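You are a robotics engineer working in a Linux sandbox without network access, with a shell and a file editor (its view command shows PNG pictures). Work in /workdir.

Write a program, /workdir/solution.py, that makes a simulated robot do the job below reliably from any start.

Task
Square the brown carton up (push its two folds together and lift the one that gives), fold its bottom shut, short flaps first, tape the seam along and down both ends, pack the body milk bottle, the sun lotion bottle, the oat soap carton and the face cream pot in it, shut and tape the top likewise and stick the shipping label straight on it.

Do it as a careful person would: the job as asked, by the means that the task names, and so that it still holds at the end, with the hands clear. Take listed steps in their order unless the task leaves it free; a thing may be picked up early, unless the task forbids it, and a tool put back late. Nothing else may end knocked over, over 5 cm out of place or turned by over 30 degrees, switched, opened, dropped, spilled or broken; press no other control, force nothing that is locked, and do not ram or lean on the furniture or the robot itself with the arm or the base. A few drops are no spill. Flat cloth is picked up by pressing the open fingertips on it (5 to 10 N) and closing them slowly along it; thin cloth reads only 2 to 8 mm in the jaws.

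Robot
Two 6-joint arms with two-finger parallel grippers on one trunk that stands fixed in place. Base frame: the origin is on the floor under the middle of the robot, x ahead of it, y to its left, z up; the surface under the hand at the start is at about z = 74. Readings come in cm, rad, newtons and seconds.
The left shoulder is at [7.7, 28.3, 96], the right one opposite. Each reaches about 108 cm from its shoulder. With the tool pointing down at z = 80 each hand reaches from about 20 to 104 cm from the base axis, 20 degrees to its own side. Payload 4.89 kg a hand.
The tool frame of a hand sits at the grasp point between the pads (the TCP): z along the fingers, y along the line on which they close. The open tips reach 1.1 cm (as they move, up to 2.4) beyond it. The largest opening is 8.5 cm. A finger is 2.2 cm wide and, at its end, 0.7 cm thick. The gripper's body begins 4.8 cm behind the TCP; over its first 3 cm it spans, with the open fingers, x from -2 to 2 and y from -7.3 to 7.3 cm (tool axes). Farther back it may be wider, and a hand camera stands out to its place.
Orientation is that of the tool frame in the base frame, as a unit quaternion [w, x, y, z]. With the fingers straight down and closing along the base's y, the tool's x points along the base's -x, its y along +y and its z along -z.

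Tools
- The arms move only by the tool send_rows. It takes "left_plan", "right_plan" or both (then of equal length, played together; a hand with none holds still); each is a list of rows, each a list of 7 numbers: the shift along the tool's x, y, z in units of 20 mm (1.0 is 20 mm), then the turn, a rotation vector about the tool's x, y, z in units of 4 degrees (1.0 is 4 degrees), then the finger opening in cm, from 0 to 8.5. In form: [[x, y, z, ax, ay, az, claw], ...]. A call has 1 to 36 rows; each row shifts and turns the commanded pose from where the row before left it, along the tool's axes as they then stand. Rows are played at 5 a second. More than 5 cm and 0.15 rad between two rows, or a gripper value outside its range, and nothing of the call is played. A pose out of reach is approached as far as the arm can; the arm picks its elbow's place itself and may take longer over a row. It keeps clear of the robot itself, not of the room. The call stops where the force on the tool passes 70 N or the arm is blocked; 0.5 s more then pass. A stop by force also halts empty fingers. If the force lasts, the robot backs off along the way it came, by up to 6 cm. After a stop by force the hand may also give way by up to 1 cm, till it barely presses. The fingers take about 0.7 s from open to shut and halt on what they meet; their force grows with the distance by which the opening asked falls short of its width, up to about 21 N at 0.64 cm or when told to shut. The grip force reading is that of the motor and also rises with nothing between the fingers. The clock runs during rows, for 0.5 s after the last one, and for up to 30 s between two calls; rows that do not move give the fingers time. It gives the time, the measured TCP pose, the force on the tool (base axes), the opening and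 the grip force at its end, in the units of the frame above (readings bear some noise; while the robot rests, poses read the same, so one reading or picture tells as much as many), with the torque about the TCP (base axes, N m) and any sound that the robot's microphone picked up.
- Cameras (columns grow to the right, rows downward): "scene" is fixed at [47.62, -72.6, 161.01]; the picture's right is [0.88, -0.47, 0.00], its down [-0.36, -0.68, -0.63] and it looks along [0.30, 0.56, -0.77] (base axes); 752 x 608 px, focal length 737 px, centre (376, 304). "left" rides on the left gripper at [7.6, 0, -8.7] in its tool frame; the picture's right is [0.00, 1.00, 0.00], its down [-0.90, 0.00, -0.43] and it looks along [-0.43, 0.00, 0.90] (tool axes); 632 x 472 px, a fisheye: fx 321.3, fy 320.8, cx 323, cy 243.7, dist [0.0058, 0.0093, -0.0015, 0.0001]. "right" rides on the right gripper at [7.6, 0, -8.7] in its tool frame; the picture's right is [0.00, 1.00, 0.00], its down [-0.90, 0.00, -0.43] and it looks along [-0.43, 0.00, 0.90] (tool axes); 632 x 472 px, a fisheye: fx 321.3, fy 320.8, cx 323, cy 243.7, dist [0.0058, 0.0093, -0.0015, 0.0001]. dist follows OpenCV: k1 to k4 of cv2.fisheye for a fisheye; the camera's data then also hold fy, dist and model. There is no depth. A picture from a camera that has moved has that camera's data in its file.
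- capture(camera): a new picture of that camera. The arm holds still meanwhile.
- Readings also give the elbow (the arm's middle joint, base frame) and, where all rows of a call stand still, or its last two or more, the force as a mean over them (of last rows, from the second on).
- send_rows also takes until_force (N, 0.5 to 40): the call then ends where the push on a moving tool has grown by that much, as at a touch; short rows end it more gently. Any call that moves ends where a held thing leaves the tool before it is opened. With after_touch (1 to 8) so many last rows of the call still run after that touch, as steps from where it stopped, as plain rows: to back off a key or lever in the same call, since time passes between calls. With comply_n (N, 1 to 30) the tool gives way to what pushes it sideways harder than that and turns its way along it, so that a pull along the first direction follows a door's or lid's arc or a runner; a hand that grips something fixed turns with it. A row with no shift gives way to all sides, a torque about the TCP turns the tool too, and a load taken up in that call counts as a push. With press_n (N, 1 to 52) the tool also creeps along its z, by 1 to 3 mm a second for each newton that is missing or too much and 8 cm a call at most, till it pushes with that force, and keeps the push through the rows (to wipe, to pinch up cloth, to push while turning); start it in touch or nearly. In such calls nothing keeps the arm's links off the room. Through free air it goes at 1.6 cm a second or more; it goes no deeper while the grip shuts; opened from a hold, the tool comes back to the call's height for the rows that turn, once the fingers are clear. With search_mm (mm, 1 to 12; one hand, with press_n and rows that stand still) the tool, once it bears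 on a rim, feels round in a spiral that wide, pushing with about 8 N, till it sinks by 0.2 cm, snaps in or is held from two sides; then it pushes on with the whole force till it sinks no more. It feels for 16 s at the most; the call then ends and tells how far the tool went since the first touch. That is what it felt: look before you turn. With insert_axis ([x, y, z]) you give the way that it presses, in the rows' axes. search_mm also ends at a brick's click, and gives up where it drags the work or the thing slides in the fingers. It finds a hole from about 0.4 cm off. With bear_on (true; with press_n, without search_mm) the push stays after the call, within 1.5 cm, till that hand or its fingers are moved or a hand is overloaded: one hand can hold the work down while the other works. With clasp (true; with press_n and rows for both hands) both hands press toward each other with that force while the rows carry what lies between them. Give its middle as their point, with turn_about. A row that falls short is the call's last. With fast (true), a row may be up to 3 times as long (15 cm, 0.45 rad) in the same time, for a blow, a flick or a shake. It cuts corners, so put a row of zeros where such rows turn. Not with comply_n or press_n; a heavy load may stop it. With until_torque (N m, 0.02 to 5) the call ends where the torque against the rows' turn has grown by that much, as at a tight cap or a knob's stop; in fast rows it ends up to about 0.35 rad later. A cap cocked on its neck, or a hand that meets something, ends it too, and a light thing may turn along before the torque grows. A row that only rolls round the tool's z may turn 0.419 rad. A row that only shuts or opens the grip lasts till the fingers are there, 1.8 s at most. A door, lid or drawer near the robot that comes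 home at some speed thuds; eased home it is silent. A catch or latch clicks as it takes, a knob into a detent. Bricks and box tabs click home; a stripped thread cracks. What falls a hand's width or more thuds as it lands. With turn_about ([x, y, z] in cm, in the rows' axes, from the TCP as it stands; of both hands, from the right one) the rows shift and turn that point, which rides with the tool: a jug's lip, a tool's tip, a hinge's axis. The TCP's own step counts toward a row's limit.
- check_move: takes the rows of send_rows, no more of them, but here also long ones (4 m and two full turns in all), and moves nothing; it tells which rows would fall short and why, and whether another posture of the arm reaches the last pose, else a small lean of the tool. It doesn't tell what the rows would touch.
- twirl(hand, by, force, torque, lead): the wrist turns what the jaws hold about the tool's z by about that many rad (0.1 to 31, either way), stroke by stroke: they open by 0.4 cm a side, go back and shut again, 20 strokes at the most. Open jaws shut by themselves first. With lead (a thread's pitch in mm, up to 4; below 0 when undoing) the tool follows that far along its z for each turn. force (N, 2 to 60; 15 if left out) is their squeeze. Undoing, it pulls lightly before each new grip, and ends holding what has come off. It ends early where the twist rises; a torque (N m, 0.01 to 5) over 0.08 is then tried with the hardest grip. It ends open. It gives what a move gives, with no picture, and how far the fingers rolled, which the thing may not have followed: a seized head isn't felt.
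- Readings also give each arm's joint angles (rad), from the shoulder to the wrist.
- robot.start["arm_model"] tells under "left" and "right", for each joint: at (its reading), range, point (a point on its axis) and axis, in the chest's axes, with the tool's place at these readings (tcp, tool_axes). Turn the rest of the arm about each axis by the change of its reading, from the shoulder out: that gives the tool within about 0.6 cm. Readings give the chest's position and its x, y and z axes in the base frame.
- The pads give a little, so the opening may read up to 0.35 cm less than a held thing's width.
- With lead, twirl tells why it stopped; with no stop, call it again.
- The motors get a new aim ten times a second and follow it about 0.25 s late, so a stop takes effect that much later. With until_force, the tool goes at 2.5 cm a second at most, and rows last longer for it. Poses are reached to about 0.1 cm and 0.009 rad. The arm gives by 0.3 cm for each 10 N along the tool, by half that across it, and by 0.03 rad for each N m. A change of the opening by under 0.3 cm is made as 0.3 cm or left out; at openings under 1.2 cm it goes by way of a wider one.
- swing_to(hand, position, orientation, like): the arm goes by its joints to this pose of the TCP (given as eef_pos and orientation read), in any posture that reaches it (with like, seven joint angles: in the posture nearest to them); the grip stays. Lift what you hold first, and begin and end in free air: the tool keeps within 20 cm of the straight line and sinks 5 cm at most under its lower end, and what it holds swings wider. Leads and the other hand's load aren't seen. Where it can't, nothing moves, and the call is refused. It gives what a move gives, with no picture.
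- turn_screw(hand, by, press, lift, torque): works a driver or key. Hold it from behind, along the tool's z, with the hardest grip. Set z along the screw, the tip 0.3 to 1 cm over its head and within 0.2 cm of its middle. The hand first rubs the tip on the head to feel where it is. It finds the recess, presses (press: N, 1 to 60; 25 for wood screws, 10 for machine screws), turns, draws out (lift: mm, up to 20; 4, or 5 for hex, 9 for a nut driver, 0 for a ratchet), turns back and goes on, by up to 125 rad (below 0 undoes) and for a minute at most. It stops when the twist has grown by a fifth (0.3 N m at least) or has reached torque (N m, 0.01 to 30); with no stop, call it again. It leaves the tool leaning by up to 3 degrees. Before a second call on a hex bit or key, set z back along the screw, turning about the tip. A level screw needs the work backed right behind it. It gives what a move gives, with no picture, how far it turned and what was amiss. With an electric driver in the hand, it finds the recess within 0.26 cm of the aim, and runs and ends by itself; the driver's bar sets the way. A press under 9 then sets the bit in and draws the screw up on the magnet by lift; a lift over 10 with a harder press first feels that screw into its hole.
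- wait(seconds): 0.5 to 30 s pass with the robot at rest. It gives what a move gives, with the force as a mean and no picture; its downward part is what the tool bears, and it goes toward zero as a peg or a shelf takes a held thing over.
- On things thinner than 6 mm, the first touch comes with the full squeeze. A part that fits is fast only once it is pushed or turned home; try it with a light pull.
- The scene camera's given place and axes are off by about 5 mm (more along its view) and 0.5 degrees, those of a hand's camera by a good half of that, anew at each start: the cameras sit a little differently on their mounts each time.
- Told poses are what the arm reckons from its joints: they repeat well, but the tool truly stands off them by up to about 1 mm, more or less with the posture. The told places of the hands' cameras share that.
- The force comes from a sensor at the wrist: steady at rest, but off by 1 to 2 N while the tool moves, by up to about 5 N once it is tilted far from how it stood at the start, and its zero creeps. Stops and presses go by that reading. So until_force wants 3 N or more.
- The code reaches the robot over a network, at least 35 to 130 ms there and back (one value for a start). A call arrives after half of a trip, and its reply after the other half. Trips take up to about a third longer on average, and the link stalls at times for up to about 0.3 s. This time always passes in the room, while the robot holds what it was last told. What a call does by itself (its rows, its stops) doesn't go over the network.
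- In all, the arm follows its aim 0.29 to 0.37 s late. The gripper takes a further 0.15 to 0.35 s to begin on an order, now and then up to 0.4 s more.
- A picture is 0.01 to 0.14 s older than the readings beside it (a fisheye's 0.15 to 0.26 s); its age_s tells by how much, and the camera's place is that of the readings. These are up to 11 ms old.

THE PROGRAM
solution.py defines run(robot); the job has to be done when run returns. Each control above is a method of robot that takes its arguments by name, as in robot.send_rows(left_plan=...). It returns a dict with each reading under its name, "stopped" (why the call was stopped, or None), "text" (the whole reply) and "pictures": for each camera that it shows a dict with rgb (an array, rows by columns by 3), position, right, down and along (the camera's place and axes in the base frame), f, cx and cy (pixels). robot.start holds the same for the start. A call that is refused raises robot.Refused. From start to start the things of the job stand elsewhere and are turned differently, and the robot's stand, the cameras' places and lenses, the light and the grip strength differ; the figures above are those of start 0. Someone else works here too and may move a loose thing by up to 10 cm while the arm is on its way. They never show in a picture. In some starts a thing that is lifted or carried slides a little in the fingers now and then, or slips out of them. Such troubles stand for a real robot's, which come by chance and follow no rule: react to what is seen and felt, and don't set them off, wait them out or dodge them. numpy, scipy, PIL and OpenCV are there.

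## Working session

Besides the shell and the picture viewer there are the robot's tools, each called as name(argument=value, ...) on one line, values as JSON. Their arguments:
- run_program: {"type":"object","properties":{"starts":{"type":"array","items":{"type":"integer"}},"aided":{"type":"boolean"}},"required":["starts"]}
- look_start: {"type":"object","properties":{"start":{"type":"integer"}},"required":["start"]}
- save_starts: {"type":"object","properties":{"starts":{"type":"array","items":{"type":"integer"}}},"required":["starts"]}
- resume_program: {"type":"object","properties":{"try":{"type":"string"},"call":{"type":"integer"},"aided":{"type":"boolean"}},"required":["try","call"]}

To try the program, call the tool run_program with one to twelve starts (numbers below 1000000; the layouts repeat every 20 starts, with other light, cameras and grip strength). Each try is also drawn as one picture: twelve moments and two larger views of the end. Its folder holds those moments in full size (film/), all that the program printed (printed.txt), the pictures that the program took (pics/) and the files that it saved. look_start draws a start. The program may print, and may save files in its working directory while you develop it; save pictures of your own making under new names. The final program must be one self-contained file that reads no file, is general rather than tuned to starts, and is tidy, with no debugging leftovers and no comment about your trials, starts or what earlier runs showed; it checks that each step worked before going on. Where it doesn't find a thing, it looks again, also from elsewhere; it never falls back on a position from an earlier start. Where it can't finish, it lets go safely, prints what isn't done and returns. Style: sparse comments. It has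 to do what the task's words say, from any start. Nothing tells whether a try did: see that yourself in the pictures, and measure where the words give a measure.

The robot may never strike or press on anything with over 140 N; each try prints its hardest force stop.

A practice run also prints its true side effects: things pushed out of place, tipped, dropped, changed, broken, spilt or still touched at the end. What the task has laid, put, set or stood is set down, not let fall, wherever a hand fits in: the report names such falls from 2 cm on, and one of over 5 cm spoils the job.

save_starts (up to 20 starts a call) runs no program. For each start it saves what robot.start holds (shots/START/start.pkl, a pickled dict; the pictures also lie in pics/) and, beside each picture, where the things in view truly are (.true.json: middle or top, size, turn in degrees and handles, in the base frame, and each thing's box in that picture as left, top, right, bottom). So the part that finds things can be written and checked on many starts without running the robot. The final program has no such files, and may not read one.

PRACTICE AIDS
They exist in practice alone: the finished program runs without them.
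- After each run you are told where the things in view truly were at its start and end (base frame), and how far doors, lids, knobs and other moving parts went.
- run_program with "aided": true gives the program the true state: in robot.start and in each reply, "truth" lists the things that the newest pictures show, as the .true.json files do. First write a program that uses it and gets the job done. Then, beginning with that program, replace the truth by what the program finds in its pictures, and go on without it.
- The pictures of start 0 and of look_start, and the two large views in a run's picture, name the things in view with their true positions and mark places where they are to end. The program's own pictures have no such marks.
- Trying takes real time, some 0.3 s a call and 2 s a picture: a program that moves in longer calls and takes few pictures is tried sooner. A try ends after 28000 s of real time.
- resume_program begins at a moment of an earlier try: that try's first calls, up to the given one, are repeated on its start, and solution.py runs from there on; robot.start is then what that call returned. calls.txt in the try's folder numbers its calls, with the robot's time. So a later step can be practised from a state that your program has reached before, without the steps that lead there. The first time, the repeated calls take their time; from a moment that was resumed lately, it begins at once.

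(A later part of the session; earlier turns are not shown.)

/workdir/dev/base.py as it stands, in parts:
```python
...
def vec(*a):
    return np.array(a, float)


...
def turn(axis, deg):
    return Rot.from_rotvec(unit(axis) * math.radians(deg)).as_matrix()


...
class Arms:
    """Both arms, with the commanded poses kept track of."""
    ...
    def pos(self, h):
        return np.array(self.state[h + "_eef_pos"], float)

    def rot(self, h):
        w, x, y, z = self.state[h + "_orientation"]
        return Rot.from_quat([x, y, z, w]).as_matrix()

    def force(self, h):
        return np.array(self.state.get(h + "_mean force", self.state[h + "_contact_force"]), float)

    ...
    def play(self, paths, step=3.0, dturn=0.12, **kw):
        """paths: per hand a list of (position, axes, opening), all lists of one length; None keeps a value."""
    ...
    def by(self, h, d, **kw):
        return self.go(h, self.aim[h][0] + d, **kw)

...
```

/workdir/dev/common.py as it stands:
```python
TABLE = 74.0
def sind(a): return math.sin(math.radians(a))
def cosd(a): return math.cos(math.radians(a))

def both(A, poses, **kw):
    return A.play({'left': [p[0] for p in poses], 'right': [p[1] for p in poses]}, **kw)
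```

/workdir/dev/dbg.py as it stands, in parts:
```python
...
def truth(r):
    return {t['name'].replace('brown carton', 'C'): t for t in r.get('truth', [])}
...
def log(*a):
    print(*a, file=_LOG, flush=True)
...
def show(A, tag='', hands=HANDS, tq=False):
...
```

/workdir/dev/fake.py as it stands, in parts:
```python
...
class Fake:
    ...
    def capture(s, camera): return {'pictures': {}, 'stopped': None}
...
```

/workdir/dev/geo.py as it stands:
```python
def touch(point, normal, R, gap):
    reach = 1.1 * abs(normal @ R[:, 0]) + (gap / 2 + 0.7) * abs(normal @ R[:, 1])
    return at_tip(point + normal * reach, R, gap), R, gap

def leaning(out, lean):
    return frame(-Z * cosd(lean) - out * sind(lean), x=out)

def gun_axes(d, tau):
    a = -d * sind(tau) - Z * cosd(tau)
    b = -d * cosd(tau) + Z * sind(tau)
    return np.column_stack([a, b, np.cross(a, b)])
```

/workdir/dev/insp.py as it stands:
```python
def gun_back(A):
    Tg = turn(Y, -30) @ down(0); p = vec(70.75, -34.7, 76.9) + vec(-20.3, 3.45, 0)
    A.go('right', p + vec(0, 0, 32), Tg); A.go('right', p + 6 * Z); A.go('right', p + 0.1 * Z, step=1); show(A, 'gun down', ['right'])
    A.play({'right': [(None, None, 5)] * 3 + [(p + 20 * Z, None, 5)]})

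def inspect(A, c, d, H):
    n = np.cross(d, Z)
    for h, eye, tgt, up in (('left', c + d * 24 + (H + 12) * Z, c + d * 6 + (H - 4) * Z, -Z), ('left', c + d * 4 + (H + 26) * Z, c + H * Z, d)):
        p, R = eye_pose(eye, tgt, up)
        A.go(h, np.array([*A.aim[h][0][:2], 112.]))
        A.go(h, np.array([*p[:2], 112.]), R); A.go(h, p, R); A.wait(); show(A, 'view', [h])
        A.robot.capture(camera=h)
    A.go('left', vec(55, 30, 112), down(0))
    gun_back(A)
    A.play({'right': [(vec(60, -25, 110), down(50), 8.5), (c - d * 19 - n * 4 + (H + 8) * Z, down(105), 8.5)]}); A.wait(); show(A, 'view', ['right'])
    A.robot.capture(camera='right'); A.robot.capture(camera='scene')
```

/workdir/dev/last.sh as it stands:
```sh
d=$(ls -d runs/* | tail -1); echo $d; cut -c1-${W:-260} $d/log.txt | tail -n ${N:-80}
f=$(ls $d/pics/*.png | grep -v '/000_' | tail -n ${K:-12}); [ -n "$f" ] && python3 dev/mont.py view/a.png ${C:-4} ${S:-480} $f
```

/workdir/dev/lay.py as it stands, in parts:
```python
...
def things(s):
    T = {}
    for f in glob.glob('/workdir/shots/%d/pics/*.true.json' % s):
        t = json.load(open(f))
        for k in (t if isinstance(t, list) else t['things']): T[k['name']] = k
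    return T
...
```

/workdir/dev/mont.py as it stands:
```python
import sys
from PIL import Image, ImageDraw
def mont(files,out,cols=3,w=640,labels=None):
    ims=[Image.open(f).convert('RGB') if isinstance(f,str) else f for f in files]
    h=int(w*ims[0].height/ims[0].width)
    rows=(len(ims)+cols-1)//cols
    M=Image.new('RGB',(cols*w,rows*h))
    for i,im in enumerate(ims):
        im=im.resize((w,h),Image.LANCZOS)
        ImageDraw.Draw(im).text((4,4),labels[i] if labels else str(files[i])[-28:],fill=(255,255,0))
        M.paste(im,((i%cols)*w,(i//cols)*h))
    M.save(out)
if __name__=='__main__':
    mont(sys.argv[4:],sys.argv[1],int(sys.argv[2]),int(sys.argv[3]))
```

```bash
cd /workdir; C=2 S=632 sh dev/last.sh
```

```text
runs/020_start8
5.794561190246488 [-20.62   3.46  -0.16]
192 near (-14.5, -4.5, -15) Fd -0.1 Fn 0.1 Fz 0.4:  W88 Fb90 Bb90 Lb94 Rb91 C(56.5 -6.7 86.7)-20/90 
194 press (-12.0, -4.5, -15) Fd -3.5 Fn 0.2 Fz -0.0:  W88 Fb90 Bb90 Lb94 Rb91 C(56.4 -6.7 86.7)-20/90 
196 up (-12.0, -1.0, -15) Fd -2.7 Fn -0.1 Fz -0.8:  W88 Fb90 Bb90 Lb94 Rb91 C(56.4 -6.7 86.7)-20/90 
198 down (-12.0, -4.5, -15) Fd -2.9 Fn 0.1 Fz 0.4:  W88 Fb90 Bb90 Lb94 Rb91 C(56.4 -6.7 86.7)-20/90 
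200 press (-11.5, -4.5, -15) Fd -5.4 Fn 0.0 Fz 0.2:  W88 Fb90 Bb90 Lb94 Rb91 C(56.4 -6.7 86.7)-20/90 ['heard:rip']
202 up (-11.5, -1.0, -15) Fd -4.0 Fn -0.1 Fz -1.2:  W88 Fb90 Bb90 Lb94 Rb91 C(56.4 -6.6 86.7)-20/90 ['heard:rip']
204 down (-11.5, -4.5, -15) Fd -4.9 Fn 0.3 Fz 0.4:  W88 Fb90 Bb90 Lb94 Rb91 C(56.4 -6.7 86.7)-20/90 ['heard:rip']
205 press (-11.0, -4.5, -15) Fd -7.2 Fn -0.2 Fz 0.6:  W88 Fb90 Bb90 Lb94 Rb91 C(56.4 -6.6 86.7)-20/90 
208 up (-11.0, -1.0, -15) Fd -6.4 Fn 0.1 Fz -1.0:  W88 Fb90 Bb90 Lb94 Rb91 C(56.4 -6.6 86.8)-19/90 ['heard:rip']
210 down (-11.0, -4.5, -15) Fd -6.7 Fn 0.0 Fz 1.2:  W88 Fb90 Bb90 Lb94 Rb91 C(56.5 -6.6 86.7)-19/90 ['heard:rip']
211 press (-10.5, -4.5, -15) Fd -8.8 Fn 0.6 Fz 0.9:  W88 Fb90 Bb90 Lb94 Rb91 C(56.4 -6.6 86.7)-19/90 
213 up (-10.5, -1.0, -15) Fd -7.1 Fn -0.1 Fz -1.2:  W88 Fb90 Bb90 Lb94 Rb91 C(56.4 -6.5 86.8)-19/90 ['heard:rip']
215 down (-10.5, -4.5, -15) Fd -8.1 Fn 0.1 Fz 0.9:  W88 Fb90 Bb90 Lb94 Rb91 C(56.5 -6.5 86.7)-19/90 ['heard:rip']
221 off (-10.3, 2.5, 15) Fd -0.6 Fn -0.3 Fz -0.6:  W88 Fb90 Bb90 Lb94 Rb91 C(56.6 -6.5 86.6)-19/90 
223 press (-10.3, 1.2, 15) Fd -0.3 Fn 0.1 Fz 5.0:  W88 Fb90 Bb90 Lb94 Rb91 C(56.6 -6.5 86.6)-19/90 ['heard:snap, rip']
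224 press (-10.3, 1.0, 15) Fd 0.4 Fn 0.0 Fz 10.2:  W88 Fb90 Bb90 Lb94 Rb91 C(56.6 -6.5 86.6)-19/90 
225 press (-10.3, 0.8, 15) Fd 0.3 Fn 0.2 Fz 13.7:  W88 Fb90 Bb90 Lb94 Rb91 C(56.6 -6.5 86.6)-19/90 
226 top (-8, 0.8, 15) Fd -1.8 Fn -0.2 Fz 12.3:  W88 Fb90 Bb90 Lb94 Rb91 C(56.6 -6.5 86.6)-19/90 
228 top (-6, 0.8, 15) Fd -2.3 Fn -0.3 Fz 12.0:  W88 Fb90 Bb90 Lb94 Rb91 C(56.6 -6.5 86.6)-19/90 ['heard:rip']
230 top (-4, 0.8, 15) Fd -1.6 Fn 0.1 Fz 10.3:  W88 Fb90 Bb90 Lb94 Rb91 C(56.5 -6.5 86.6)-19/90 ['heard:rip']
231 top (-2, 0.8, 15) Fd -1.4 Fn 0.1 Fz 10.4:  W88 Fb90 Bb90 Lb94 Rb91 C(56.5 -6.5 86.6)-19/90 ['heard:rip']
233 top (0, 0.8, 15) Fd -1.6 Fn -0.3 Fz 9.9:  W88 Fb90 Bb90 Lb94 Rb91 C(56.5 -6.5 86.6)-19/90 ['heard:rip']
234 top (2, 0.8, 15) Fd -1.4 Fn 0.2 Fz 10.7:  W88 Fb90 Bb90 Lb94 Rb91 C(56.5 -6.5 86.6)-19/90 ['heard:rip']
```

View /workdir/view/a.png

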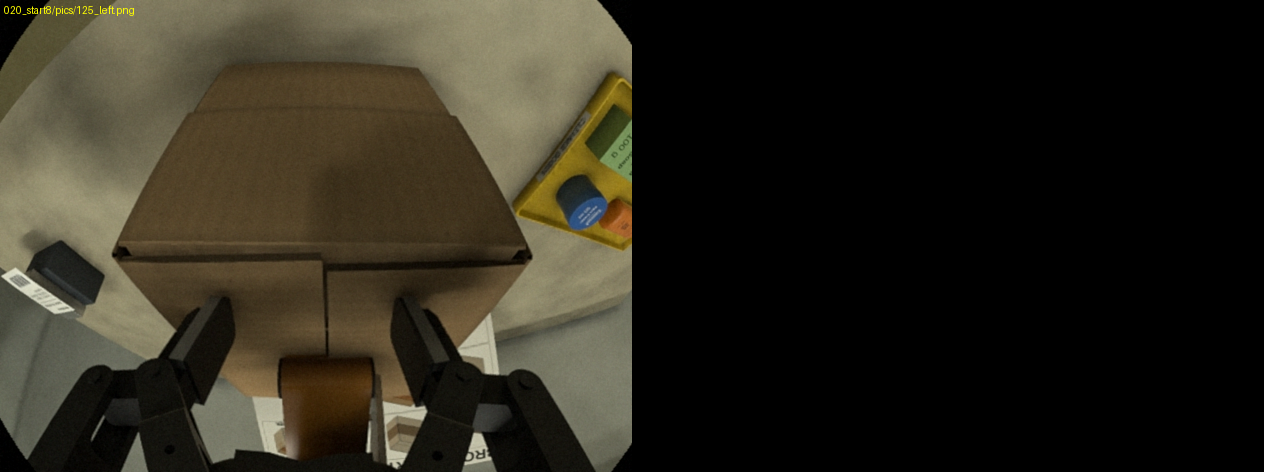

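```bash
cd /workdir; cat > dev/t16.py <<'EOF'
def run(robot):
    A = Arms(robot)
    c = vec(59.3, 0.45, TABLE); H = 17.88
    d = vec(-cosd(20), sind(20), 0); n = np.cross(d, Z)
    g = truth(A.last)['red tape gun']; G = gun_axes(d, -20)
    v = G.T @ (np.array(g['centre']) - g['handles'][0]); sag = math.degrees(math.atan2(-v[2], v[0]))
    G = G @ turn(Y, sag); Tg = G.T @ A.rot('right'); tp = G.T @ (A.pos('right') - g['handles'][0]) + vec(-23.35, 3.45, 0); log(sag, tp)
    def gp(s, z, tau):
        G = gun_axes(d, tau); return (c + d * s + (H + z) * Z + G @ tp, G @ Tg, 0)
    def mv(tag, *pts, **kw):
        A.play({'right': [gp(*p) for p in pts]}, **kw); F = A.force('right') - F0
        show(A, tag + ' %s Fd %.1f Fn %.1f Fz %.1f' % (pts[-1], F @ d, F @ n, F[2]), [])
    F0 = A.force('right')
    mv('near', (-14.5, 0, 0), (-14.5, -6, 0))
    mv('press', (-11.0, -6, 0), step=0.4)
    mv('up', (-11.0, -3, 5), step=0.5)
    mv('up', (-11.0, -0.3, 12), step=0.5)
    mv('corner', (-11.2, 0.7, 15), step=0.3)
    mv('corner', (-11.2, 1.1, 15), (-10.5, 1.1, 15), step=0.3)
    mv('top', (-9.5, 0.9, 15), (-4, 0.9, 20), step=0.6)
    R = leaning(n, 30)
    pin = lambda z: touch(c - d * 1 + n * 6 + (H + z) * Z, Z, R, 5.0)
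    A.by('left', 4 * Z); show(A, 'left up', ['left']); log(A.last['text'][:600])
    A.play({'left': [(A.aim['left'][0] + n * 12, None, None), (pin(5)[0] + 7 * n, R, 5), pin(3)]}); show(A, 'left', ['left'])
    A.play({'left': [pin(0), pin(-0.7)]}, step=0.7); show(A, 'pin', ['left'])
    mv('top', (4, 0.9, 35), step=0.7)
    mv('top', (10.5, 0.9, 55), step=0.7)
    robot.capture(camera='left')
    mv('corner', (11.6, 1.0, 60), (11.8, 0.5, 62), step=0.3)
    mv('corner', (11.6, -0.3, 65), step=0.3)
    mv('down', (11.4, -3, 65), step=0.5)
    mv('down', (11.4, -6, 65), step=0.5)
    mv('off', (14, -6, 65), step=0.7)
    mv('off', (16, -6, 55), step=1)
    mv('off', (16, 6, 30), step=2)
    A.by('right', vec(10, -30, 5)); show(A, 'away')
    inspect(A, c, d, H)
EOF
cat dev/base.py dev/dbg.py dev/common.py dev/geo.py dev/insp.py dev/t16.py > solution.py
```

```text
(no output)
```

resume_program(try="017_start8", call=67, aided=true)

```text
start 8: the program ran to its end; ended at 281 s after 40 calls; force stops 0; side effects: none; picture: runs/021_start8/film.png
truly, at the start (base frame, cm): brown carton middle [54.8, 6.2, 74.2], turned -90.0 degrees; body milk bottle middle [70.2, 44.4, 75.7], turned -35.0 degrees; brown carton inside top [50.3, 6.2, 81.8], turned -90.0 degrees; sun lotion bottle middle [77.1, 39.6, 75.7], turned -35.0 degrees; oat soap carton middle [62.2, 32.8, 75.9], turned -35.0 degrees; face cream pot middle [69.1, 28.0, 76.4], turned -35.0 degrees; shipping label middle [56.3, -44.0, 81.5], turned -90.0 degrees; brown carton back wall middle [54.8, -8.8, 75.1], turned to 178.0 degrees (shut 90.0, open 0.0); brown carton right wall middle [54.8, -12.3, 74.4], turned to 2.0 degrees (shut 90.0, open 0.0); brown carton back top flap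 middle [63.7, -8.8, 75.1], turned to 0.0 degrees (shut 90.0, open 0.0); brown carton back bottom flap middle [45.9, -8.8, 75.1], turned to 0.0 degrees (shut 90.0, open 0.0); brown carton right top flap middle [63.3, -12.3, 74.4], turned to -0.0 degrees (shut 90.0, open 0.0); brown carton right bottom flap middle [46.3, -12.3, 74.4], turned to -0.0 degrees (shut 90.0, open 0.0); yellow kit tray middle [69.9, 36.6, 74.9], turned -35.0 degrees; red tape gun middle [56.8, -29.5, 76.9], turned 0.0 degrees; brown carton front top flap middle [63.7, 6.2, 74.2], turned to 0.0 degrees (shut 90.0, open 0.0)
truly, at the end (base frame, cm): brown carton middle [56.6, -6.6, 86.6], turned -19.0 degrees; body milk bottle middle [70.2, 44.4, 75.7], turned -35.0 degrees; brown carton inside top [59.1, 0.7, 91.1], turned -19.0 degrees; sun lotion bottle middle [77.1, 39.6, 75.7], turned -35.0 degrees; oat soap carton middle [62.2, 32.8, 75.9], turned -35.0 degrees; face cream pot middle [69.1, 28.0, 76.4], turned -35.0 degrees; shipping label middle [56.3, -44.0, 81.5], turned -90.0 degrees; brown carton right bottom flap middle [66.4, -1.7, 91.2], turned to 91.2 degrees (shut 90.0, open 0.0); brown carton right wall middle [69.9, -3.1, 86.6], turned to 87.9 degrees (shut 90.0, open 0.0); brown carton front bottom flap middle [57.8, -3.0, 91.7], turned to 90.4 degrees (shut 90.0, open 0.0); brown carton back bottom flap middle [60.9, 4.1, 91.7], turned to 90.3 degrees (shut 90.0, open 0.0); brown carton right top flap middle [69.9, -3.1, 78.2], turned to -0.0 degrees (shut 90.0, open 0.0); brown carton back wall middle [62.2, 7.7, 86.6], turned to 92.1 degrees (shut 90.0, open 0.0); leaflet middle [94.8, -4.0, 87.3], turned -90.0 degrees; brown carton left bottom flap middle [52.4, 2.9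, 91.1], turned to 93.5 degrees (shut 90.0, open 0.0); brown carton front top flap middle [56.6, -6.6, 77.8], turned to -0.3 degrees (shut 90.0, open 0.0)
truly, parts that move: brown carton back wall turns from 90 (shut) to 0 (open) degrees: 178 at the start, 91.9 to 178 on the way, 92.1 at the end; brown carton right wall turns from 90 (shut) to 0 (open) degrees: 2 at the start, 2 to 87.9 on the way, 87.9 at the end; brown carton back top flap turns from 90 (shut) to 0 (open) degrees: 0 at the start, 0 to 2 on the way, 1.8 at the end; brown carton back bottom flap turns from 90 (shut) to 0 (open) degrees: 0 at the start, 0 to 90.4 on the way, 90.3 at the end; brown carton right top flap turns from 90 (shut) to 0 (open) degrees: -0 at the start, -0 to -0 on the way, -0 at the end; brown carton right bottom flap turns from 90 (shut) to 0 (open) degrees: -0 at the start, -0 to 91.3 on the way, 91.2 at the end; brown carton front top flap turns from 90 (shut) to 0 (open) degrees: 0 at the start, -0.4 to 0 on the way, -0.3 at the end; brown carton left bottom flap turns from 90 (shut) to 0 (open) degrees: 93.6 at the start, 93.5 to 93.6 on the way, 93.5 at the end
```

```bash
cd /workdir; C=3 S=632 W=400 sh dev/last.sh
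```

```text
runs/021_start8
5.794561190246488 [-20.62   3.46  -0.16]
192 near (-14.5, -6, 0) Fd 0.1 Fn 0.0 Fz 0.1:  W88 Fb90 Bb90 Lb94 Rb91 C(56.5 -6.7 86.7)-20/90 
195 press (-11.0, -6, 0) Fd -6.4 Fn -0.1 Fz 0.3:  W88 Fb90 Bb90 Lb94 Rb91 C(56.4 -6.7 86.7)-20/90 
197 up (-11.0, -3, 5) Fd -6.2 Fn 0.3 Fz -0.4:  W88 Fb90 Bb90 Lb94 Rb91 C(56.4 -6.6 86.8)-20/90 ['heard:rip']
200 up (-11.0, -0.3, 12) Fd -6.1 Fn -0.7 Fz -0.4:  W88 Fb90 Bb90 Lb94 Rb91 C(56.4 -6.6 86.8)-19/90 ['heard:rip']
202 corner (-11.2, 0.7, 15) Fd -2.6 Fn -0.4 Fz 0.4:  W88 Fb90 Bb90 Lb94 Rb91 C(56.5 -6.6 86.7)-19/90 ['heard:rip']
203 corner (-10.5, 1.1, 15) Fd -0.9 Fn -0.2 Fz 1.8:  W88 Fb90 Bb90 Lb94 Rb91 C(56.5 -6.6 86.6)-19/90 
207 top (-4, 0.9, 20) Fd -1.6 Fn -0.2 Fz 6.9:  W88 Fb90 Bb90 Lb94 Rb91 C(56.5 -6.6 86.6)-19/90 ['heard:rip, rip']
208 left up: l(51.0 2.9 97.0) F(1.1 1.1 -0.2) g7.0 W88 Fb90 Bb90 Lb94 Rb91 C(56.5 -6.6 86.6)-19/90 
clock: 208.4
left_eef_pos: [50.96, 2.88, 97.05]
left_orientation: [0.215, 0.172, 0.961, -0.035]
left_contact_force: [1.1, 1.1, -0.2]
left_ft_torque: [-0.16, 0.1, -0.1]
left_finger_gap: 7.0
left_grip_force: 0.1
left_joint angles: [0.52, 0.178, 0.0, 2.021, 2.634, 1.648, 0.15]
left_elbow: [12.19, 37.62, 137.81]
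right_eef_pos: [59.55, 0.57, 113.58]
right_orientation: [-0.128, 0.67, 0.569, 0.46]
right_contact_force: [2.1, -0.5, 3.0]
right_ft_torque: [-0.12, -0.25, 0.17]
right_finger_gap: 2.2
right_grip_force: 42.8
right_joint angles: [0.272, 0.159, 0.0, 1.913, 2.936, 0.997, 2.276]
right_elbow: [12.
213 left: l(62.6 6.8 96.5) F(0.2 0.5 0.9) g5.0 W88 Fb90 Bb90 Lb94 Rb91 C(56.5 -6.6 86.6)-19/90 
215 pin: l(62.7 6.7 94.1) F(-1.3 -0.2 29.4) g5.2 W88 Fb90 Bb90 Lb94 Rb91 C(56.5 -6.6 86.6)-19/90 
220 top (4, 0.9, 35) Fd -0.9 Fn -0.5 Fz 3.8:  W88 Fb90 Bb90 Lb94 Rb91 C(56.5 -6.6 86.6)-19/90 ['heard:rip, rip']
225 top (10.5, 0.9, 55) Fd -0.8 Fn -0.7 Fz 1.2:  W88 Fb90 Bb90 Lb94 Rb91 C(56.5 -6.6 86.6)-19/90 ['heard:rip, rip, rip']
228 corner (11.8, 0.5, 62) Fd 1.3 Fn -0.7 Fz 2.6:  Wr88 Fb90 Bb90 Bt2 C(56.5 -6.6 86.6)-19/90 
230 corner (11.6, -0.3, 65) Fd 3.5 Fn 0.1 Fz 9.6:  Wr88 Fb90 Bb90 Bt2 C(56.6 -6.6 86.6)-19/90 ['heard:rip']
232 down (11.4, -3, 65) Fd 0.1 Fn 0.5 Fz 13.5:  Wr88 Fb90 Bb90 Bt2 C(56.6 -6.6 86.6)-19/90 
234 down (11.4, -6, 65) Fd 0.3 Fn 1.0 Fz 14.7:  Wr88 Fb90 Bb90 Bt2 C(56.6 -6.6 86.6)-19/90 ['heard:rip']
236 off (14, -6, 65) Fd -2.9 Fn -0.4 Fz 12.8:  Wr88 Fb90 Bb90 Bt2 C(56.6 -6.6 86.6)-19/90 
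238 off (16, -6, 55) Fd -0.7 Fn -0.2 Fz 0.1:  Wr88 Fb90 Bb90 Bt2 C(56.6 -6.5 86.6)-19/90 ['heard:snap']
242 off (16, 6, 30) Fd -0.1 Fn -0.1 Fz -0.3:  Wr88 Fb90 Bb90 Bt2 C(56.6 -6.6 86.6)-19/90 
245 away: l(62.7 6.8 94.1) F(-3.8 2.1 30.9) g5.1 r(47.4 -21.4 122.5) F(0.8 0.1 -4.5) g2.2 Wr88 Fb90 Bb90 Bt2 C(56.6 -6.6 86.6)-19/90 
253 view: l(46.5 5.1 98.8) F(0.8 1.0 0.4) g4.9 Wr88 Fb90 Bb90 Bt2 C(56.6 -6.6 86.6)-19/90 
260 view: l(60.0 0.1 107.4) F(0.6 -0.2 1.7) g4.9 W88 Fb90 Bb90 Lb94 Bt2 C(56.6 -6.6 86.6)-19/90 
272 gun down: r(50.6 -30.9 77.1) F(0.0 -0.7 -1.5) g2.2 Wr88 Fb90 Bb90 Lb94 C(56.6 -6.6 86.6)-19/90 
281 view: r(75.9 -9.7 100.1) F(-0.3 -0.5 -0.4) g8.5 Wr88 Fb90 Bb90 Lb94 Rb91 C(56.6 -6.6 86.6)-19/90 
```

View /workdir/view/a.png

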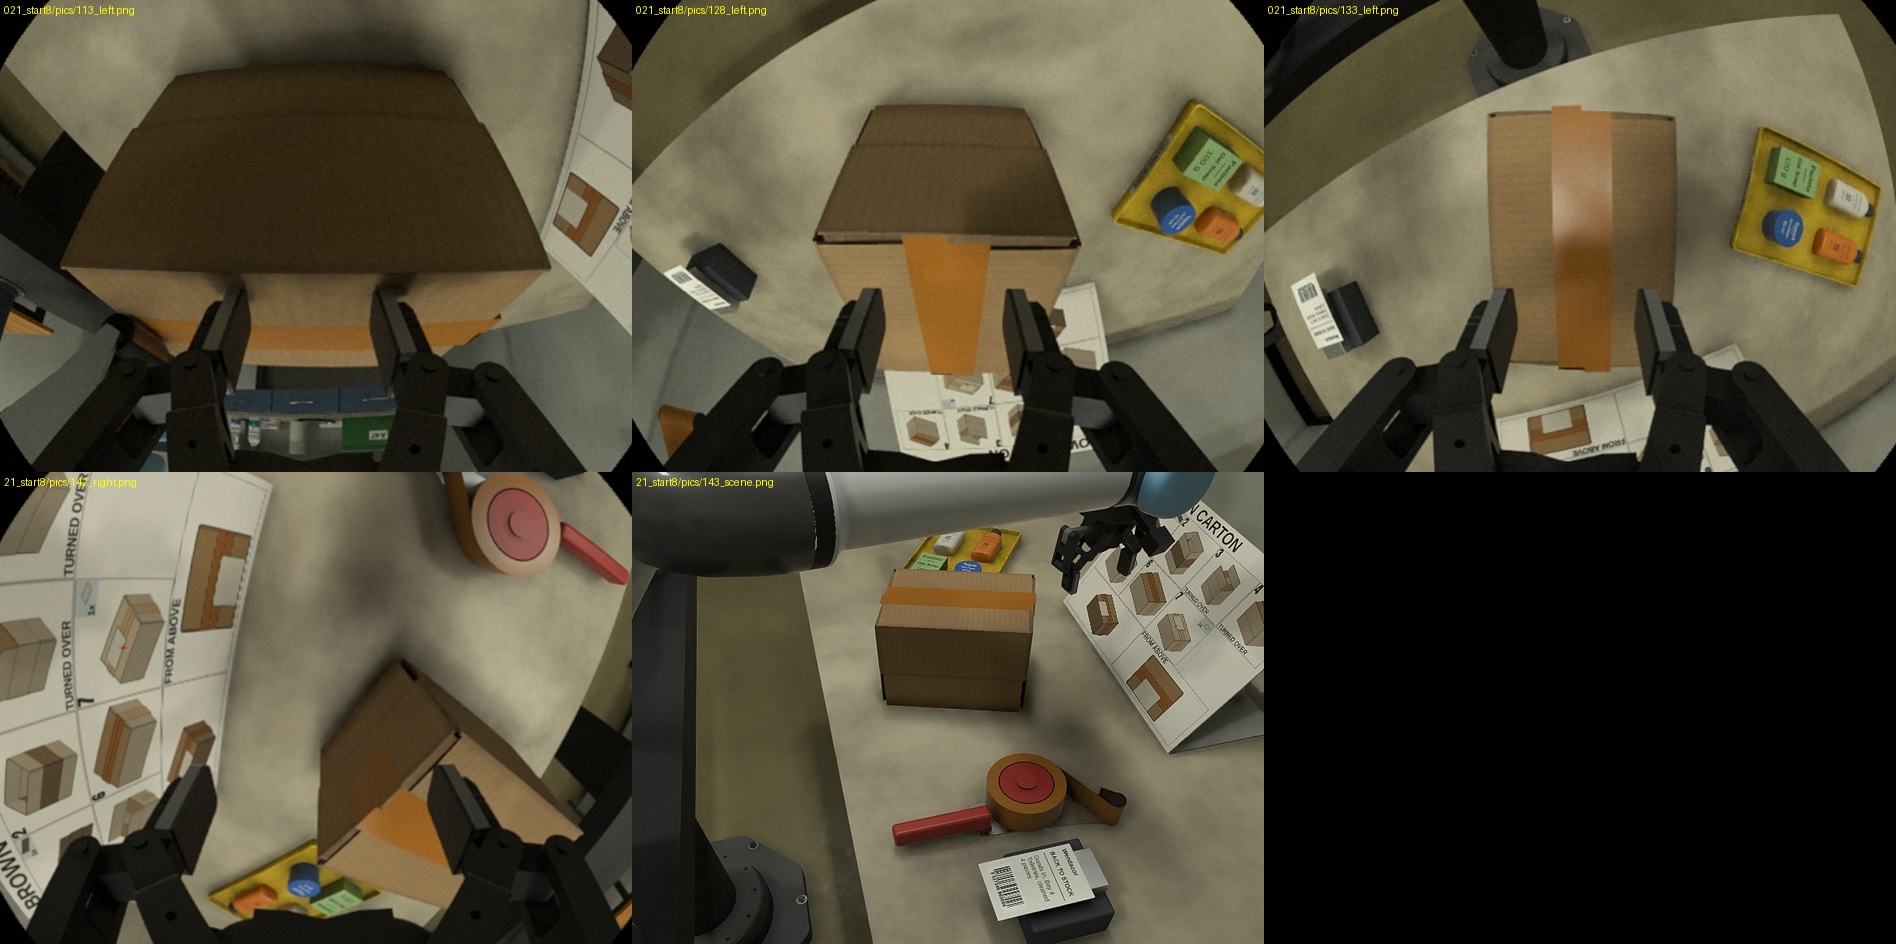

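```bash
cd /workdir; python3 - <<'EOF'
s=open('dev/t16.py').read()
a=s.index("    mv('top', (4, 0.9, 35)"); b=s.index("    A.by('right', vec(10, -30, 5))")
s=s[:a]+"""    mv('top', (4, 0.8, 35), step=0.7)
    mv('top', (10.5, 0.5, 55), step=0.7)
    mv('corner', (12.5, 0.5, 58), step=0.5)
    mv('corner', (13.2, 0, 60), step=0.5)
    mv('corner', (13.6, -1.5, 60), step=0.5)
    for s in (13.0, 12.5, 12.0):
        mv('in', (s, -1.5, 60), step=0.5)
    mv('down', (12.0, -3, 60), step=0.5)
    mv('down', (12.0, -6, 60), step=0.5)
    mv('off', (14.5, -6, 60), step=0.7)
    mv('off', (16, -6, 55), step=1)
    mv('off', (16, 6, 30), step=2)
"""+s[b:]
s=s.replace("; log(A.last['text'][:600])","").replace("pin(-0.7)]","pin(-0.3)]")
open('dev/t17.py','w').write(s)
EOF
cat dev/base.py dev/dbg.py dev/common.py dev/geo.py dev/insp.py dev/t17.py > solution.py; cat dev/lay.py; python3 dev/lay.py | head -40
```

```text
import json, glob, numpy as np, math
def things(s):
    T = {}
    for f in glob.glob('/workdir/shots/%d/pics/*.true.json' % s):
        t = json.load(open(f))
        for k in (t if isinstance(t, list) else t['things']): T[k['name']] = k
    return T
def rect(c, w, h, yaw):
    a = math.radians(yaw); u = np.array([math.cos(a), math.sin(a)]); v = np.array([-u[1], u[0]])
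    return np.array([np.array(c[:2]) + i * w / 2 * u + j * h / 2 * v for i, j in ((-1, -1), (1, -1), (1, 1), (-1, 1))])
if __name__ == '__main__':
    import cv2
    S = 3.0; im = np.full((4 * 240, 5 * 400, 3), 255, np.uint8)
    for s in range(20):
        T = things(s); o = np.array([s % 5 * 400, s // 5 * 240])
        px = lambda P: (o + np.stack([200 - np.array(P)[..., 1] * S, 240 - (np.array(P)[..., 0] - 30) * S], -1)).astype(np.int32)
        def poly(P, col): cv2.polylines(im, [px(P)], True, col, 1, cv2.LINE_AA)
        for x in (40, 60, 80, 100): poly([[x, -65], [x, 65]], (225, 225, 225))
        for y in (-40, -20, 0, 20, 40): poly([[32, y], [108, y]], (225, 225, 225))
        for n, col in (('yellow kit tray', (0, 170, 200)), ('shipping label', (0, 0, 0)), ('oat soap carton', (0, 160, 0)), ('face cream pot', (200, 0, 0))):
            if n in T: t = T[n]; poly(rect(t['centre'], *t['size'][:2], t['yaw']), col)
        if 'red tape gun' in T:
            t = T['red tape gun']; a = math.radians(t['yaw']); u = np.array([math.cos(a), math.sin(a)]); v = np.array([-u[1], u[0]]); c = np.array(t['centre'][:2])
            poly(rect(c - 9.2 * u - 1.75 * v, 12.6, 2.2, t['yaw']), (0, 0, 220)); cv2.circle(im, tuple(px(c + 3.4 * u + .7 * v)), int(5.4 * S), (0, 0, 220)); cv2.circle(im, tuple(px(c + 13.95 * u - 5.2 * v)), 4, (0, 0, 220))
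        if 'brown carton' in T:
            t = T['brown carton']; a = math.radians(t['yaw']); u = np.array([math.cos(a), math.sin(a)])
            poly(rect(np.array(t['centre'][:2]) + 7.5 * u, 37, 25.3, t['yaw']), (40, 90, 150))
        if 'leaflet' in T: t = T['leaflet']; poly(rect(t['centre'], *t['size'][:2], t['yaw']), (120, 120, 120))
        cv2.putText(im, str(s), tuple(o + [5, 20]), 0, .6, (0, 0, 0))
    cv2.imwrite('/workdir/view/b.png', im)
    print(things(8).get('leaflet'))
None
```

resume_program(try="017_start8", call=67, aided=true)

```text
start 8: the program ran to its end; ended at 281 s after 43 calls; force stops 0; side effects: none; picture: runs/022_start8/film.png
truly, at the start (base frame, cm): brown carton middle [54.8, 6.2, 74.2], turned -90.0 degrees; body milk bottle middle [70.2, 44.4, 75.7], turned -35.0 degrees; brown carton inside top [50.3, 6.2, 81.8], turned -90.0 degrees; sun lotion bottle middle [77.1, 39.6, 75.7], turned -35.0 degrees; oat soap carton middle [62.2, 32.8, 75.9], turned -35.0 degrees; face cream pot middle [69.1, 28.0, 76.4], turned -35.0 degrees; shipping label middle [56.3, -44.0, 81.5], turned -90.0 degrees; brown carton back wall middle [54.8, -8.8, 75.1], turned to 178.0 degrees (shut 90.0, open 0.0); brown carton right wall middle [54.8, -12.3, 74.4], turned to 2.0 degrees (shut 90.0, open 0.0); brown carton back top flap middle [63.7, -8.8, 75.1], turned to 0.0 degrees (shut 90.0, open 0.0); brown carton back bottom flap middle [45.9, -8.8, 75.1], turned to 0.0 degrees (shut 90.0, open 0.0); brown carton right top flap middle [63.3, -12.3, 74.4], turned to -0.0 degrees (shut 90.0, open 0.0); brown carton right bottom flap middle [46.3, -12.3, 74.4], turned to -0.0 degrees (shut 90.0, open 0.0); yellow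 kit tray middle [69.9, 36.6, 74.9], turned -35.0 degrees; red tape gun middle [56.8, -29.5, 76.9], turned 0.0 degrees; brown carton front top flap middle [63.7, 6.2, 74.2], turned to 0.0 degrees (shut 90.0, open 0.0)
truly, at the end (base frame, cm): brown carton middle [56.6, -6.6, 86.6], turned -19.0 degrees; body milk bottle middle [70.2, 44.4, 75.7], turned -35.0 degrees; brown carton inside top [59.1, 0.6, 91.1], turned -19.0 degrees; sun lotion bottle middle [77.1, 39.6, 75.7], turned -35.0 degrees; oat soap carton middle [62.2, 32.8, 75.9], turned -35.0 degrees; face cream pot middle [69.1, 28.0, 76.4], turned -35.0 degrees; shipping label middle [56.3, -44.0, 81.5], turned -90.0 degrees; brown carton right bottom flap middle [66.4, -1.8, 91.2], turned to 91.2 degrees (shut 90.0, open 0.0); brown carton right wall middle [69.9, -3.2, 86.6], turned to 87.9 degrees (shut 90.0, open 0.0); brown carton front bottom flap middle [57.8, -3.0, 91.7], turned to 90.4 degrees (shut 90.0, open 0.0); brown carton back bottom flap middle [60.9, 4.1, 91.7], turned to 90.3 degrees (shut 90.0, open 0.0); brown carton right top flap middle [69.9, -3.2, 78.2], turned to -0.0 degrees (shut 90.0, open 0.0); brown carton back wall middle [62.2, 7.7, 86.6], turned to 92.1 degrees (shut 90.0, open 0.0); leaflet middle [94.8, -4.0, 87.3], turned -90.0 degrees; brown carton left bottom flap middle [52.4, 2.9, 91.1], turned to 93.5 degrees (shut 90.0, open 0.0); brown carton front top flap middle [56.6, -6.6, 77.8], turned to -0.2 degrees (shut 90.0, open 0.0)
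truly, parts that move: brown carton back wall turns from 90 (shut) to 0 (open) degrees: 178 at the start, 91.9 to 178 on the way, 92.1 at the end; brown carton right wall turns from 90 (shut) to 0 (open) degrees: 2 at the start, 2 to 87.9 on the way, 87.9 at the end; brown carton back top flap turns from 90 (shut) to 0 (open) degrees: 0 at the start, 0 to 1.6 on the way, 1.6 at the end; brown carton back bottom flap turns from 90 (shut) to 0 (open) degrees: 0 at the start, 0 to 90.4 on the way, 90.3 at the end; brown carton right top flap turns from 90 (shut) to 0 (open) degrees: -0 at the start, -0 to -0 on the way, -0 at the end; brown carton right bottom flap turns from 90 (shut) to 0 (open) degrees: -0 at the start, -0 to 91.3 on the way, 91.2 at the end; brown carton front top flap turns from 90 (shut) to 0 (open) degrees: 0 at the start, -0.2 to 0 on the way, -0.2 at the end; brown carton left bottom flap turns from 90 (shut) to 0 (open) degrees: 93.6 at the start, 93.5 to 93.6 on the way, 93.5 at the end
```

```bash
cd /workdir; C=4 S=470 W=200 sh dev/last.sh
```

```text
runs/022_start8
5.794561190246488 [-20.62   3.46  -0.16]
192 near (-14.5, -6, 0) Fd 0.1 Fn 0.0 Fz 0.1:  W88 Fb90 Bb90 Lb94 Rb91 C(56.5 -6.7 86.7)-20/90 
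195 press (-11.0, -6, 0) Fd -6.4 Fn -0.1 Fz 0.3:  W88 Fb90 Bb90 Lb94 Rb91 C(56.4 -6.7 86.7)-20/90 
197 up (-11.0, -3, 5) Fd -6.2 Fn 0.3 Fz -0.4:  W88 Fb90 Bb90 Lb94 Rb91 C(56.4 -6.6 86.8)-20/90 ['heard:rip']
200 up (-11.0, -0.3, 12) Fd -6.1 Fn -0.7 Fz -0.4:  W88 Fb90 Bb90 Lb94 Rb91 C(56.4 -6.6 86.8)-19/90 ['heard:rip']
202 corner (-11.2, 0.7, 15) Fd -2.6 Fn -0.4 Fz 0.4:  W88 Fb90 Bb90 Lb94 Rb91 C(56.5 -6.6 86.7)-19/90 ['heard:rip']
203 corner (-10.5, 1.1, 15) Fd -0.9 Fn -0.2 Fz 1.8:  W88 Fb90 Bb90 Lb94 Rb91 C(56.5 -6.6 86.6)-19/90 
207 top (-4, 0.9, 20) Fd -1.6 Fn -0.2 Fz 6.9:  W88 Fb90 Bb90 Lb94 Rb91 C(56.5 -6.6 86.6)-19/90 ['heard:rip, rip']
208 left up: l(51.0 2.9 97.0) F(1.1 1.1 -0.2) g7.0 W88 Fb90 Bb90 Lb94 Rb91 C(56.5 -6.6 86.6)-19/90 
213 left: l(62.6 6.8 96.5) F(0.2 0.5 0.9) g5.0 W88 Fb90 Bb90 Lb94 Rb91 C(56.5 -6.6 86.6)-19/90 
215 pin: l(62.6 6.7 94.2) F(-0.1 -0.6 21.1) g5.1 W88 Fb90 Bb90 Lb94 Rb91 C(56.5 -6.6 86.6)-19/90 
220 top (4, 0.8, 35) Fd -0.5 Fn -0.1 Fz 5.7:  W88 Fb90 Bb90 Lb94 Rb91 C(56.5 -6.6 86.6)-19/90 ['heard:rip, rip']
225 top (10.5, 0.5, 55) Fd -0.4 Fn -0.4 Fz 5.8:  W88 Fb90 Bb90 Lb94 Rb91 C(56.5 -6.6 86.6)-19/90 ['heard:rip, rip, rip']
227 corner (12.5, 0.5, 58) Fd -0.9 Fn -0.4 Fz -0.2:  W88 Fb90 Bb90 Lb94 Rb91 C(56.5 -6.6 86.6)-19/90 
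229 corner (13.2, 0, 60) Fd -0.8 Fn -0.3 Fz -0.2:  W88 Fb90 Bb90 Lb94 Rb91 C(56.5 -6.6 86.6)-19/90 
230 corner (13.6, -1.5, 60) Fd -0.8 Fn -0.8 Fz -0.3:  W88 Fb90 Bb90 Lb94 Rb91 C(56.5 -6.6 86.6)-19/90 
232 in (13.0, -1.5, 60) Fd -0.5 Fn -0.4 Fz -0.3:  W88 Fb90 Bb90 Lb94 Rb91 C(56.5 -6.6 86.6)-19/90 
233 in (12.5, -1.5, 60) Fd 0.9 Fn -0.5 Fz -0.1:  W88 Fb90 Bb90 Lb94 Rb91 C(56.5 -6.6 86.6)-19/90 
234 in (12.0, -1.5, 60) Fd 5.5 Fn -0.0 Fz 0.1:  W88 Fb90 Bb90 Lb94 Rb91 C(56.5 -6.6 86.6)-19/90 ['heard:rip']
235 down (12.0, -3, 60) Fd 4.7 Fn -0.2 Fz 0.7:  W88 Fb90 Bb90 Lb94 Rb91 C(56.6 -6.6 86.6)-19/90 
237 down (12.0, -6, 60) Fd 5.2 Fn -0.2 Fz 0.7:  W88 Fb90 Bb90 Lb94 Rb91 C(56.6 -6.6 86.6)-19/90 ['heard:rip']
239 off (14.5, -6, 60) Fd -1.0 Fn -0.7 Fz -0.1:  W88 Fb90 Bb90 Lb94 Rb91 C(56.6 -6.6 86.6)-19/90 
240 off (16, -6, 55) Fd -0.8 Fn -0.2 Fz -0.6:  W88 Fb90 Bb90 Lb94 Rb91 C(56.6 -6.6 86.6)-19/90 
243 off (16, 6, 30) Fd -0.5 Fn -0.4 Fz -0.5:  W88 Fb90 Bb90 Lb94 Rb91 C(56.6 -6.6 86.6)-19/90 ['heard:snap']
246 away: l(62.7 6.8 94.2) F(0.4 0.9 21.5) g5.1 r(47.3 -21.4 122.5) F(1.3 0.2 -4.9) g2.2 W88 Fb90 Bb90 Lb94 Rb91 C(56.6 -6.6 86.6)-19/90 
254 view: l(46.4 5.1 98.8) F(0.1 0.8 0.2) g5.0 W88 Fb90 Bb90 Lb94 Rb91 C(56.6 -6.6 86.6)-19/90 
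260 view: l(60.0 0.2 107.4) F(0.2 -0.8 1.0) g5.0 W88 Fb90 Bb90 Lb94 Bt2 C(56.6 -6.6 86.6)-19/90 
272 gun down: r(50.3 -30.9 77.1) F(-0.5 -0.6 -0.7) g2.2 Fb90 Bb90 Lb94 C(56.6 -6.6 86.6)-19/90 
281 view: r(75.8 -9.7 100.0) F(-0.2 -0.5 -0.4) g8.5 Wr88 Fb90 Bb90 Lb94 Rb91 C(56.6 -6.6 86.6)-19/90 
```

View /workdir/view/a.png

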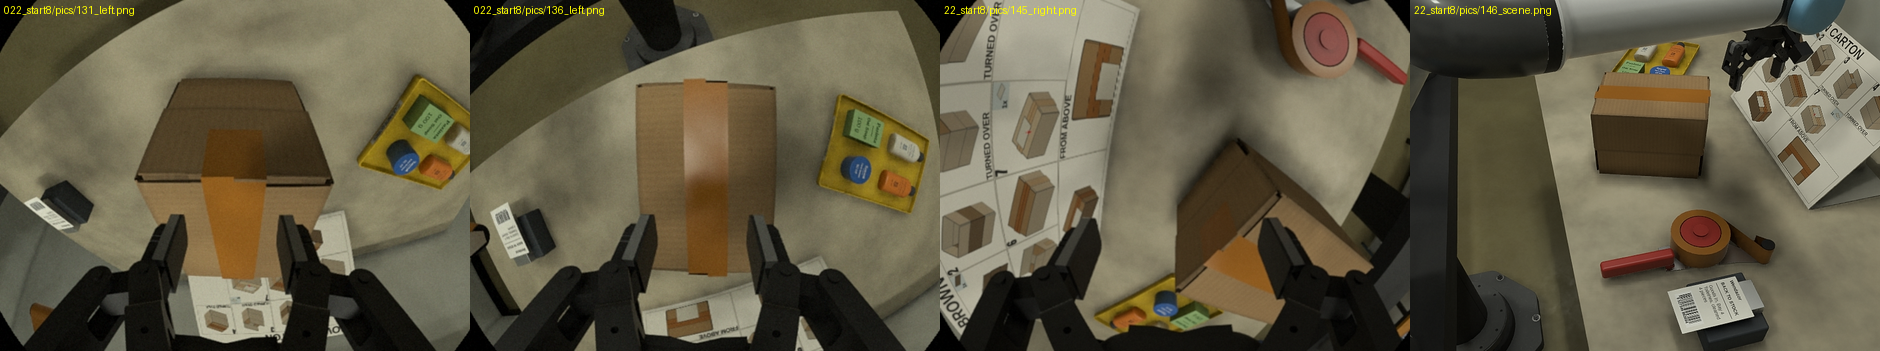

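View /workdir/view/b.png

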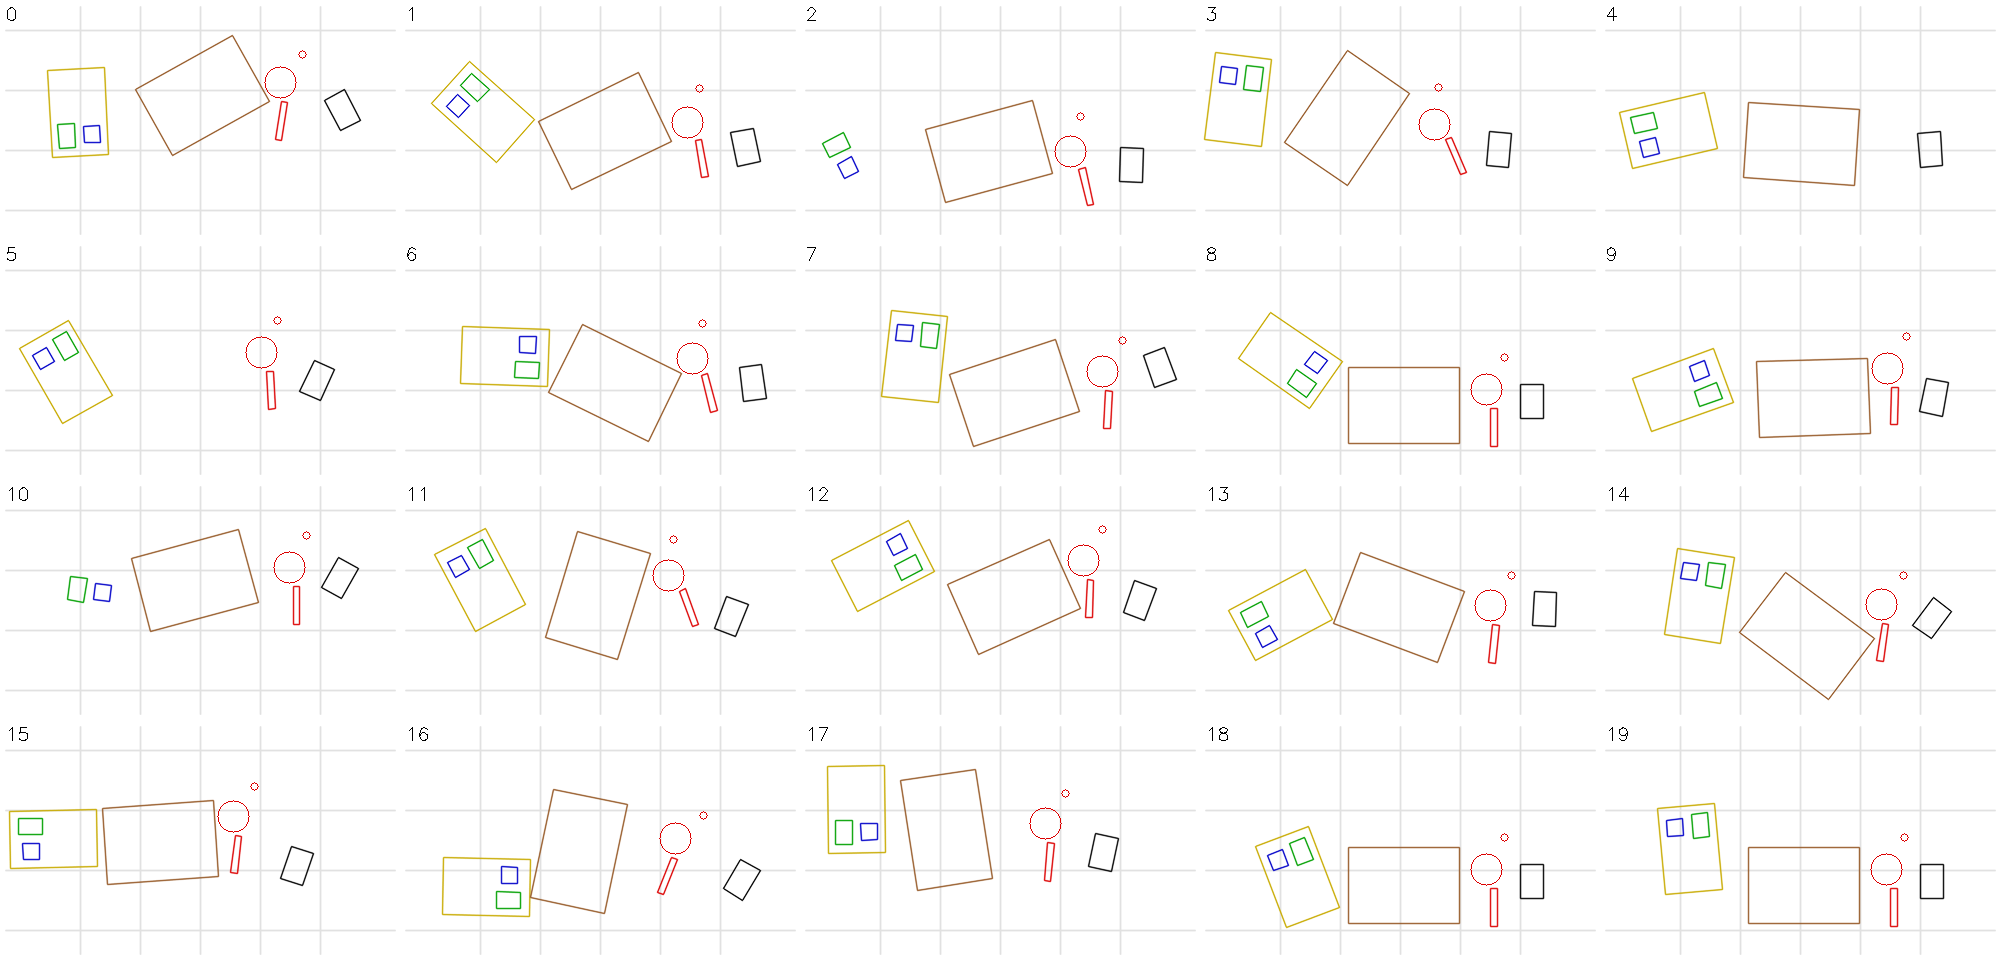

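```bash
cd /workdir; tail -3 runs/022_start8/calls.txt; python3 - <<'EOF'
import sys; sys.path.insert(0,'dev')
from lay import *
T=things(8)
for n in ('brown carton','yellow kit tray','body milk bottle','sun lotion bottle','oat soap carton','face cream pot','shipping label','red tape gun','brown carton inside'): print(T.get(n))
print([n for n in T])
EOF
```

```text
108 280.8 s wait
109 280.9 s capture
110 281.0 s capture
{'name': 'brown carton', 'centre': [54.8, 6.2, 74.2], 'size': [22.0, 10.1, 0.4], 'yaw': -90.0, 'tilt': 0, 'foot_top_z': [74.0, 74.3], 'box': [149, 129, 175, 215]}
{'name': 'yellow kit tray', 'centre': [69.9, 36.6, 74.9], 'size': [19.0, 29.0, 1.8], 'yaw': -35.0, 'tilt': 0, 'foot_top_z': [74.0, 75.8], 'box': [196, 168, 450, 369]}
{'name': 'body milk bottle', 'centre': [70.2, 44.4, 75.7], 'size': [4.6, 2.6, 11.1], 'yaw': -35.0, 'tilt': 90, 'foot_top_z': [74.4, 77.0], 'box': [340, 256, 423, 321]}
{'name': 'sun lotion bottle', 'centre': [77.1, 39.6, 75.7], 'size': [4.6, 2.6, 11.1], 'yaw': -35.0, 'tilt': 90, 'foot_top_z': [74.4, 77.0], 'box': [303, 303, 382, 358]}
{'name': 'oat soap carton', 'centre': [62.2, 32.8, 75.9], 'size': [5.5, 8.0, 3.0], 'yaw': -35.0, 'tilt': 0, 'foot_top_z': [74.4, 77.4], 'box': [247, 194, 334, 277]}
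{'name': 'face cream pot', 'centre': [69.1, 28.0, 76.4], 'size': [5.4, 5.4, 4.0], 'yaw': -35.0, 'tilt': 0, 'foot_top_z': [74.4, 78.4], 'box': [230, 263, 278, 315]}
{'name': 'shipping label', 'centre': [56.3, -44.0, 81.5], 'size': [7.6, 11.4, 0.0], 'yaw': -90.0, 'tilt': 0, 'foot_top_z': [81.4, 81.6]}
{'name': 'red tape gun', 'centre': [56.8, -29.5, 76.9], 'size': [30.7, 12.5, 5.8], 'yaw': 0.0, 'tilt': 0, 'foot_top_z': [74.0, 79.8], 'handles': [[47.4, -31.2, 76.9]], 'box': [-47, 159, 0, 296]}
{'name': 'brown carton inside', 'top': [50.3, 6.2, 81.8], 'size': [20.8, 13.8], 'yaw': -90.0}
['brown carton', 'body milk bottle', 'brown carton inside', 'sun lotion bottle', 'oat soap carton', 'face cream pot', 'shipping label', 'brown carton back wall', 'brown carton right wall', 'brown carton back top flap', 'brown carton back bottom flap', 'brown carton right top flap', 'brown carton right bottom flap', 'yellow kit tray', 'red tape gun', 'brown carton front top flap']
```

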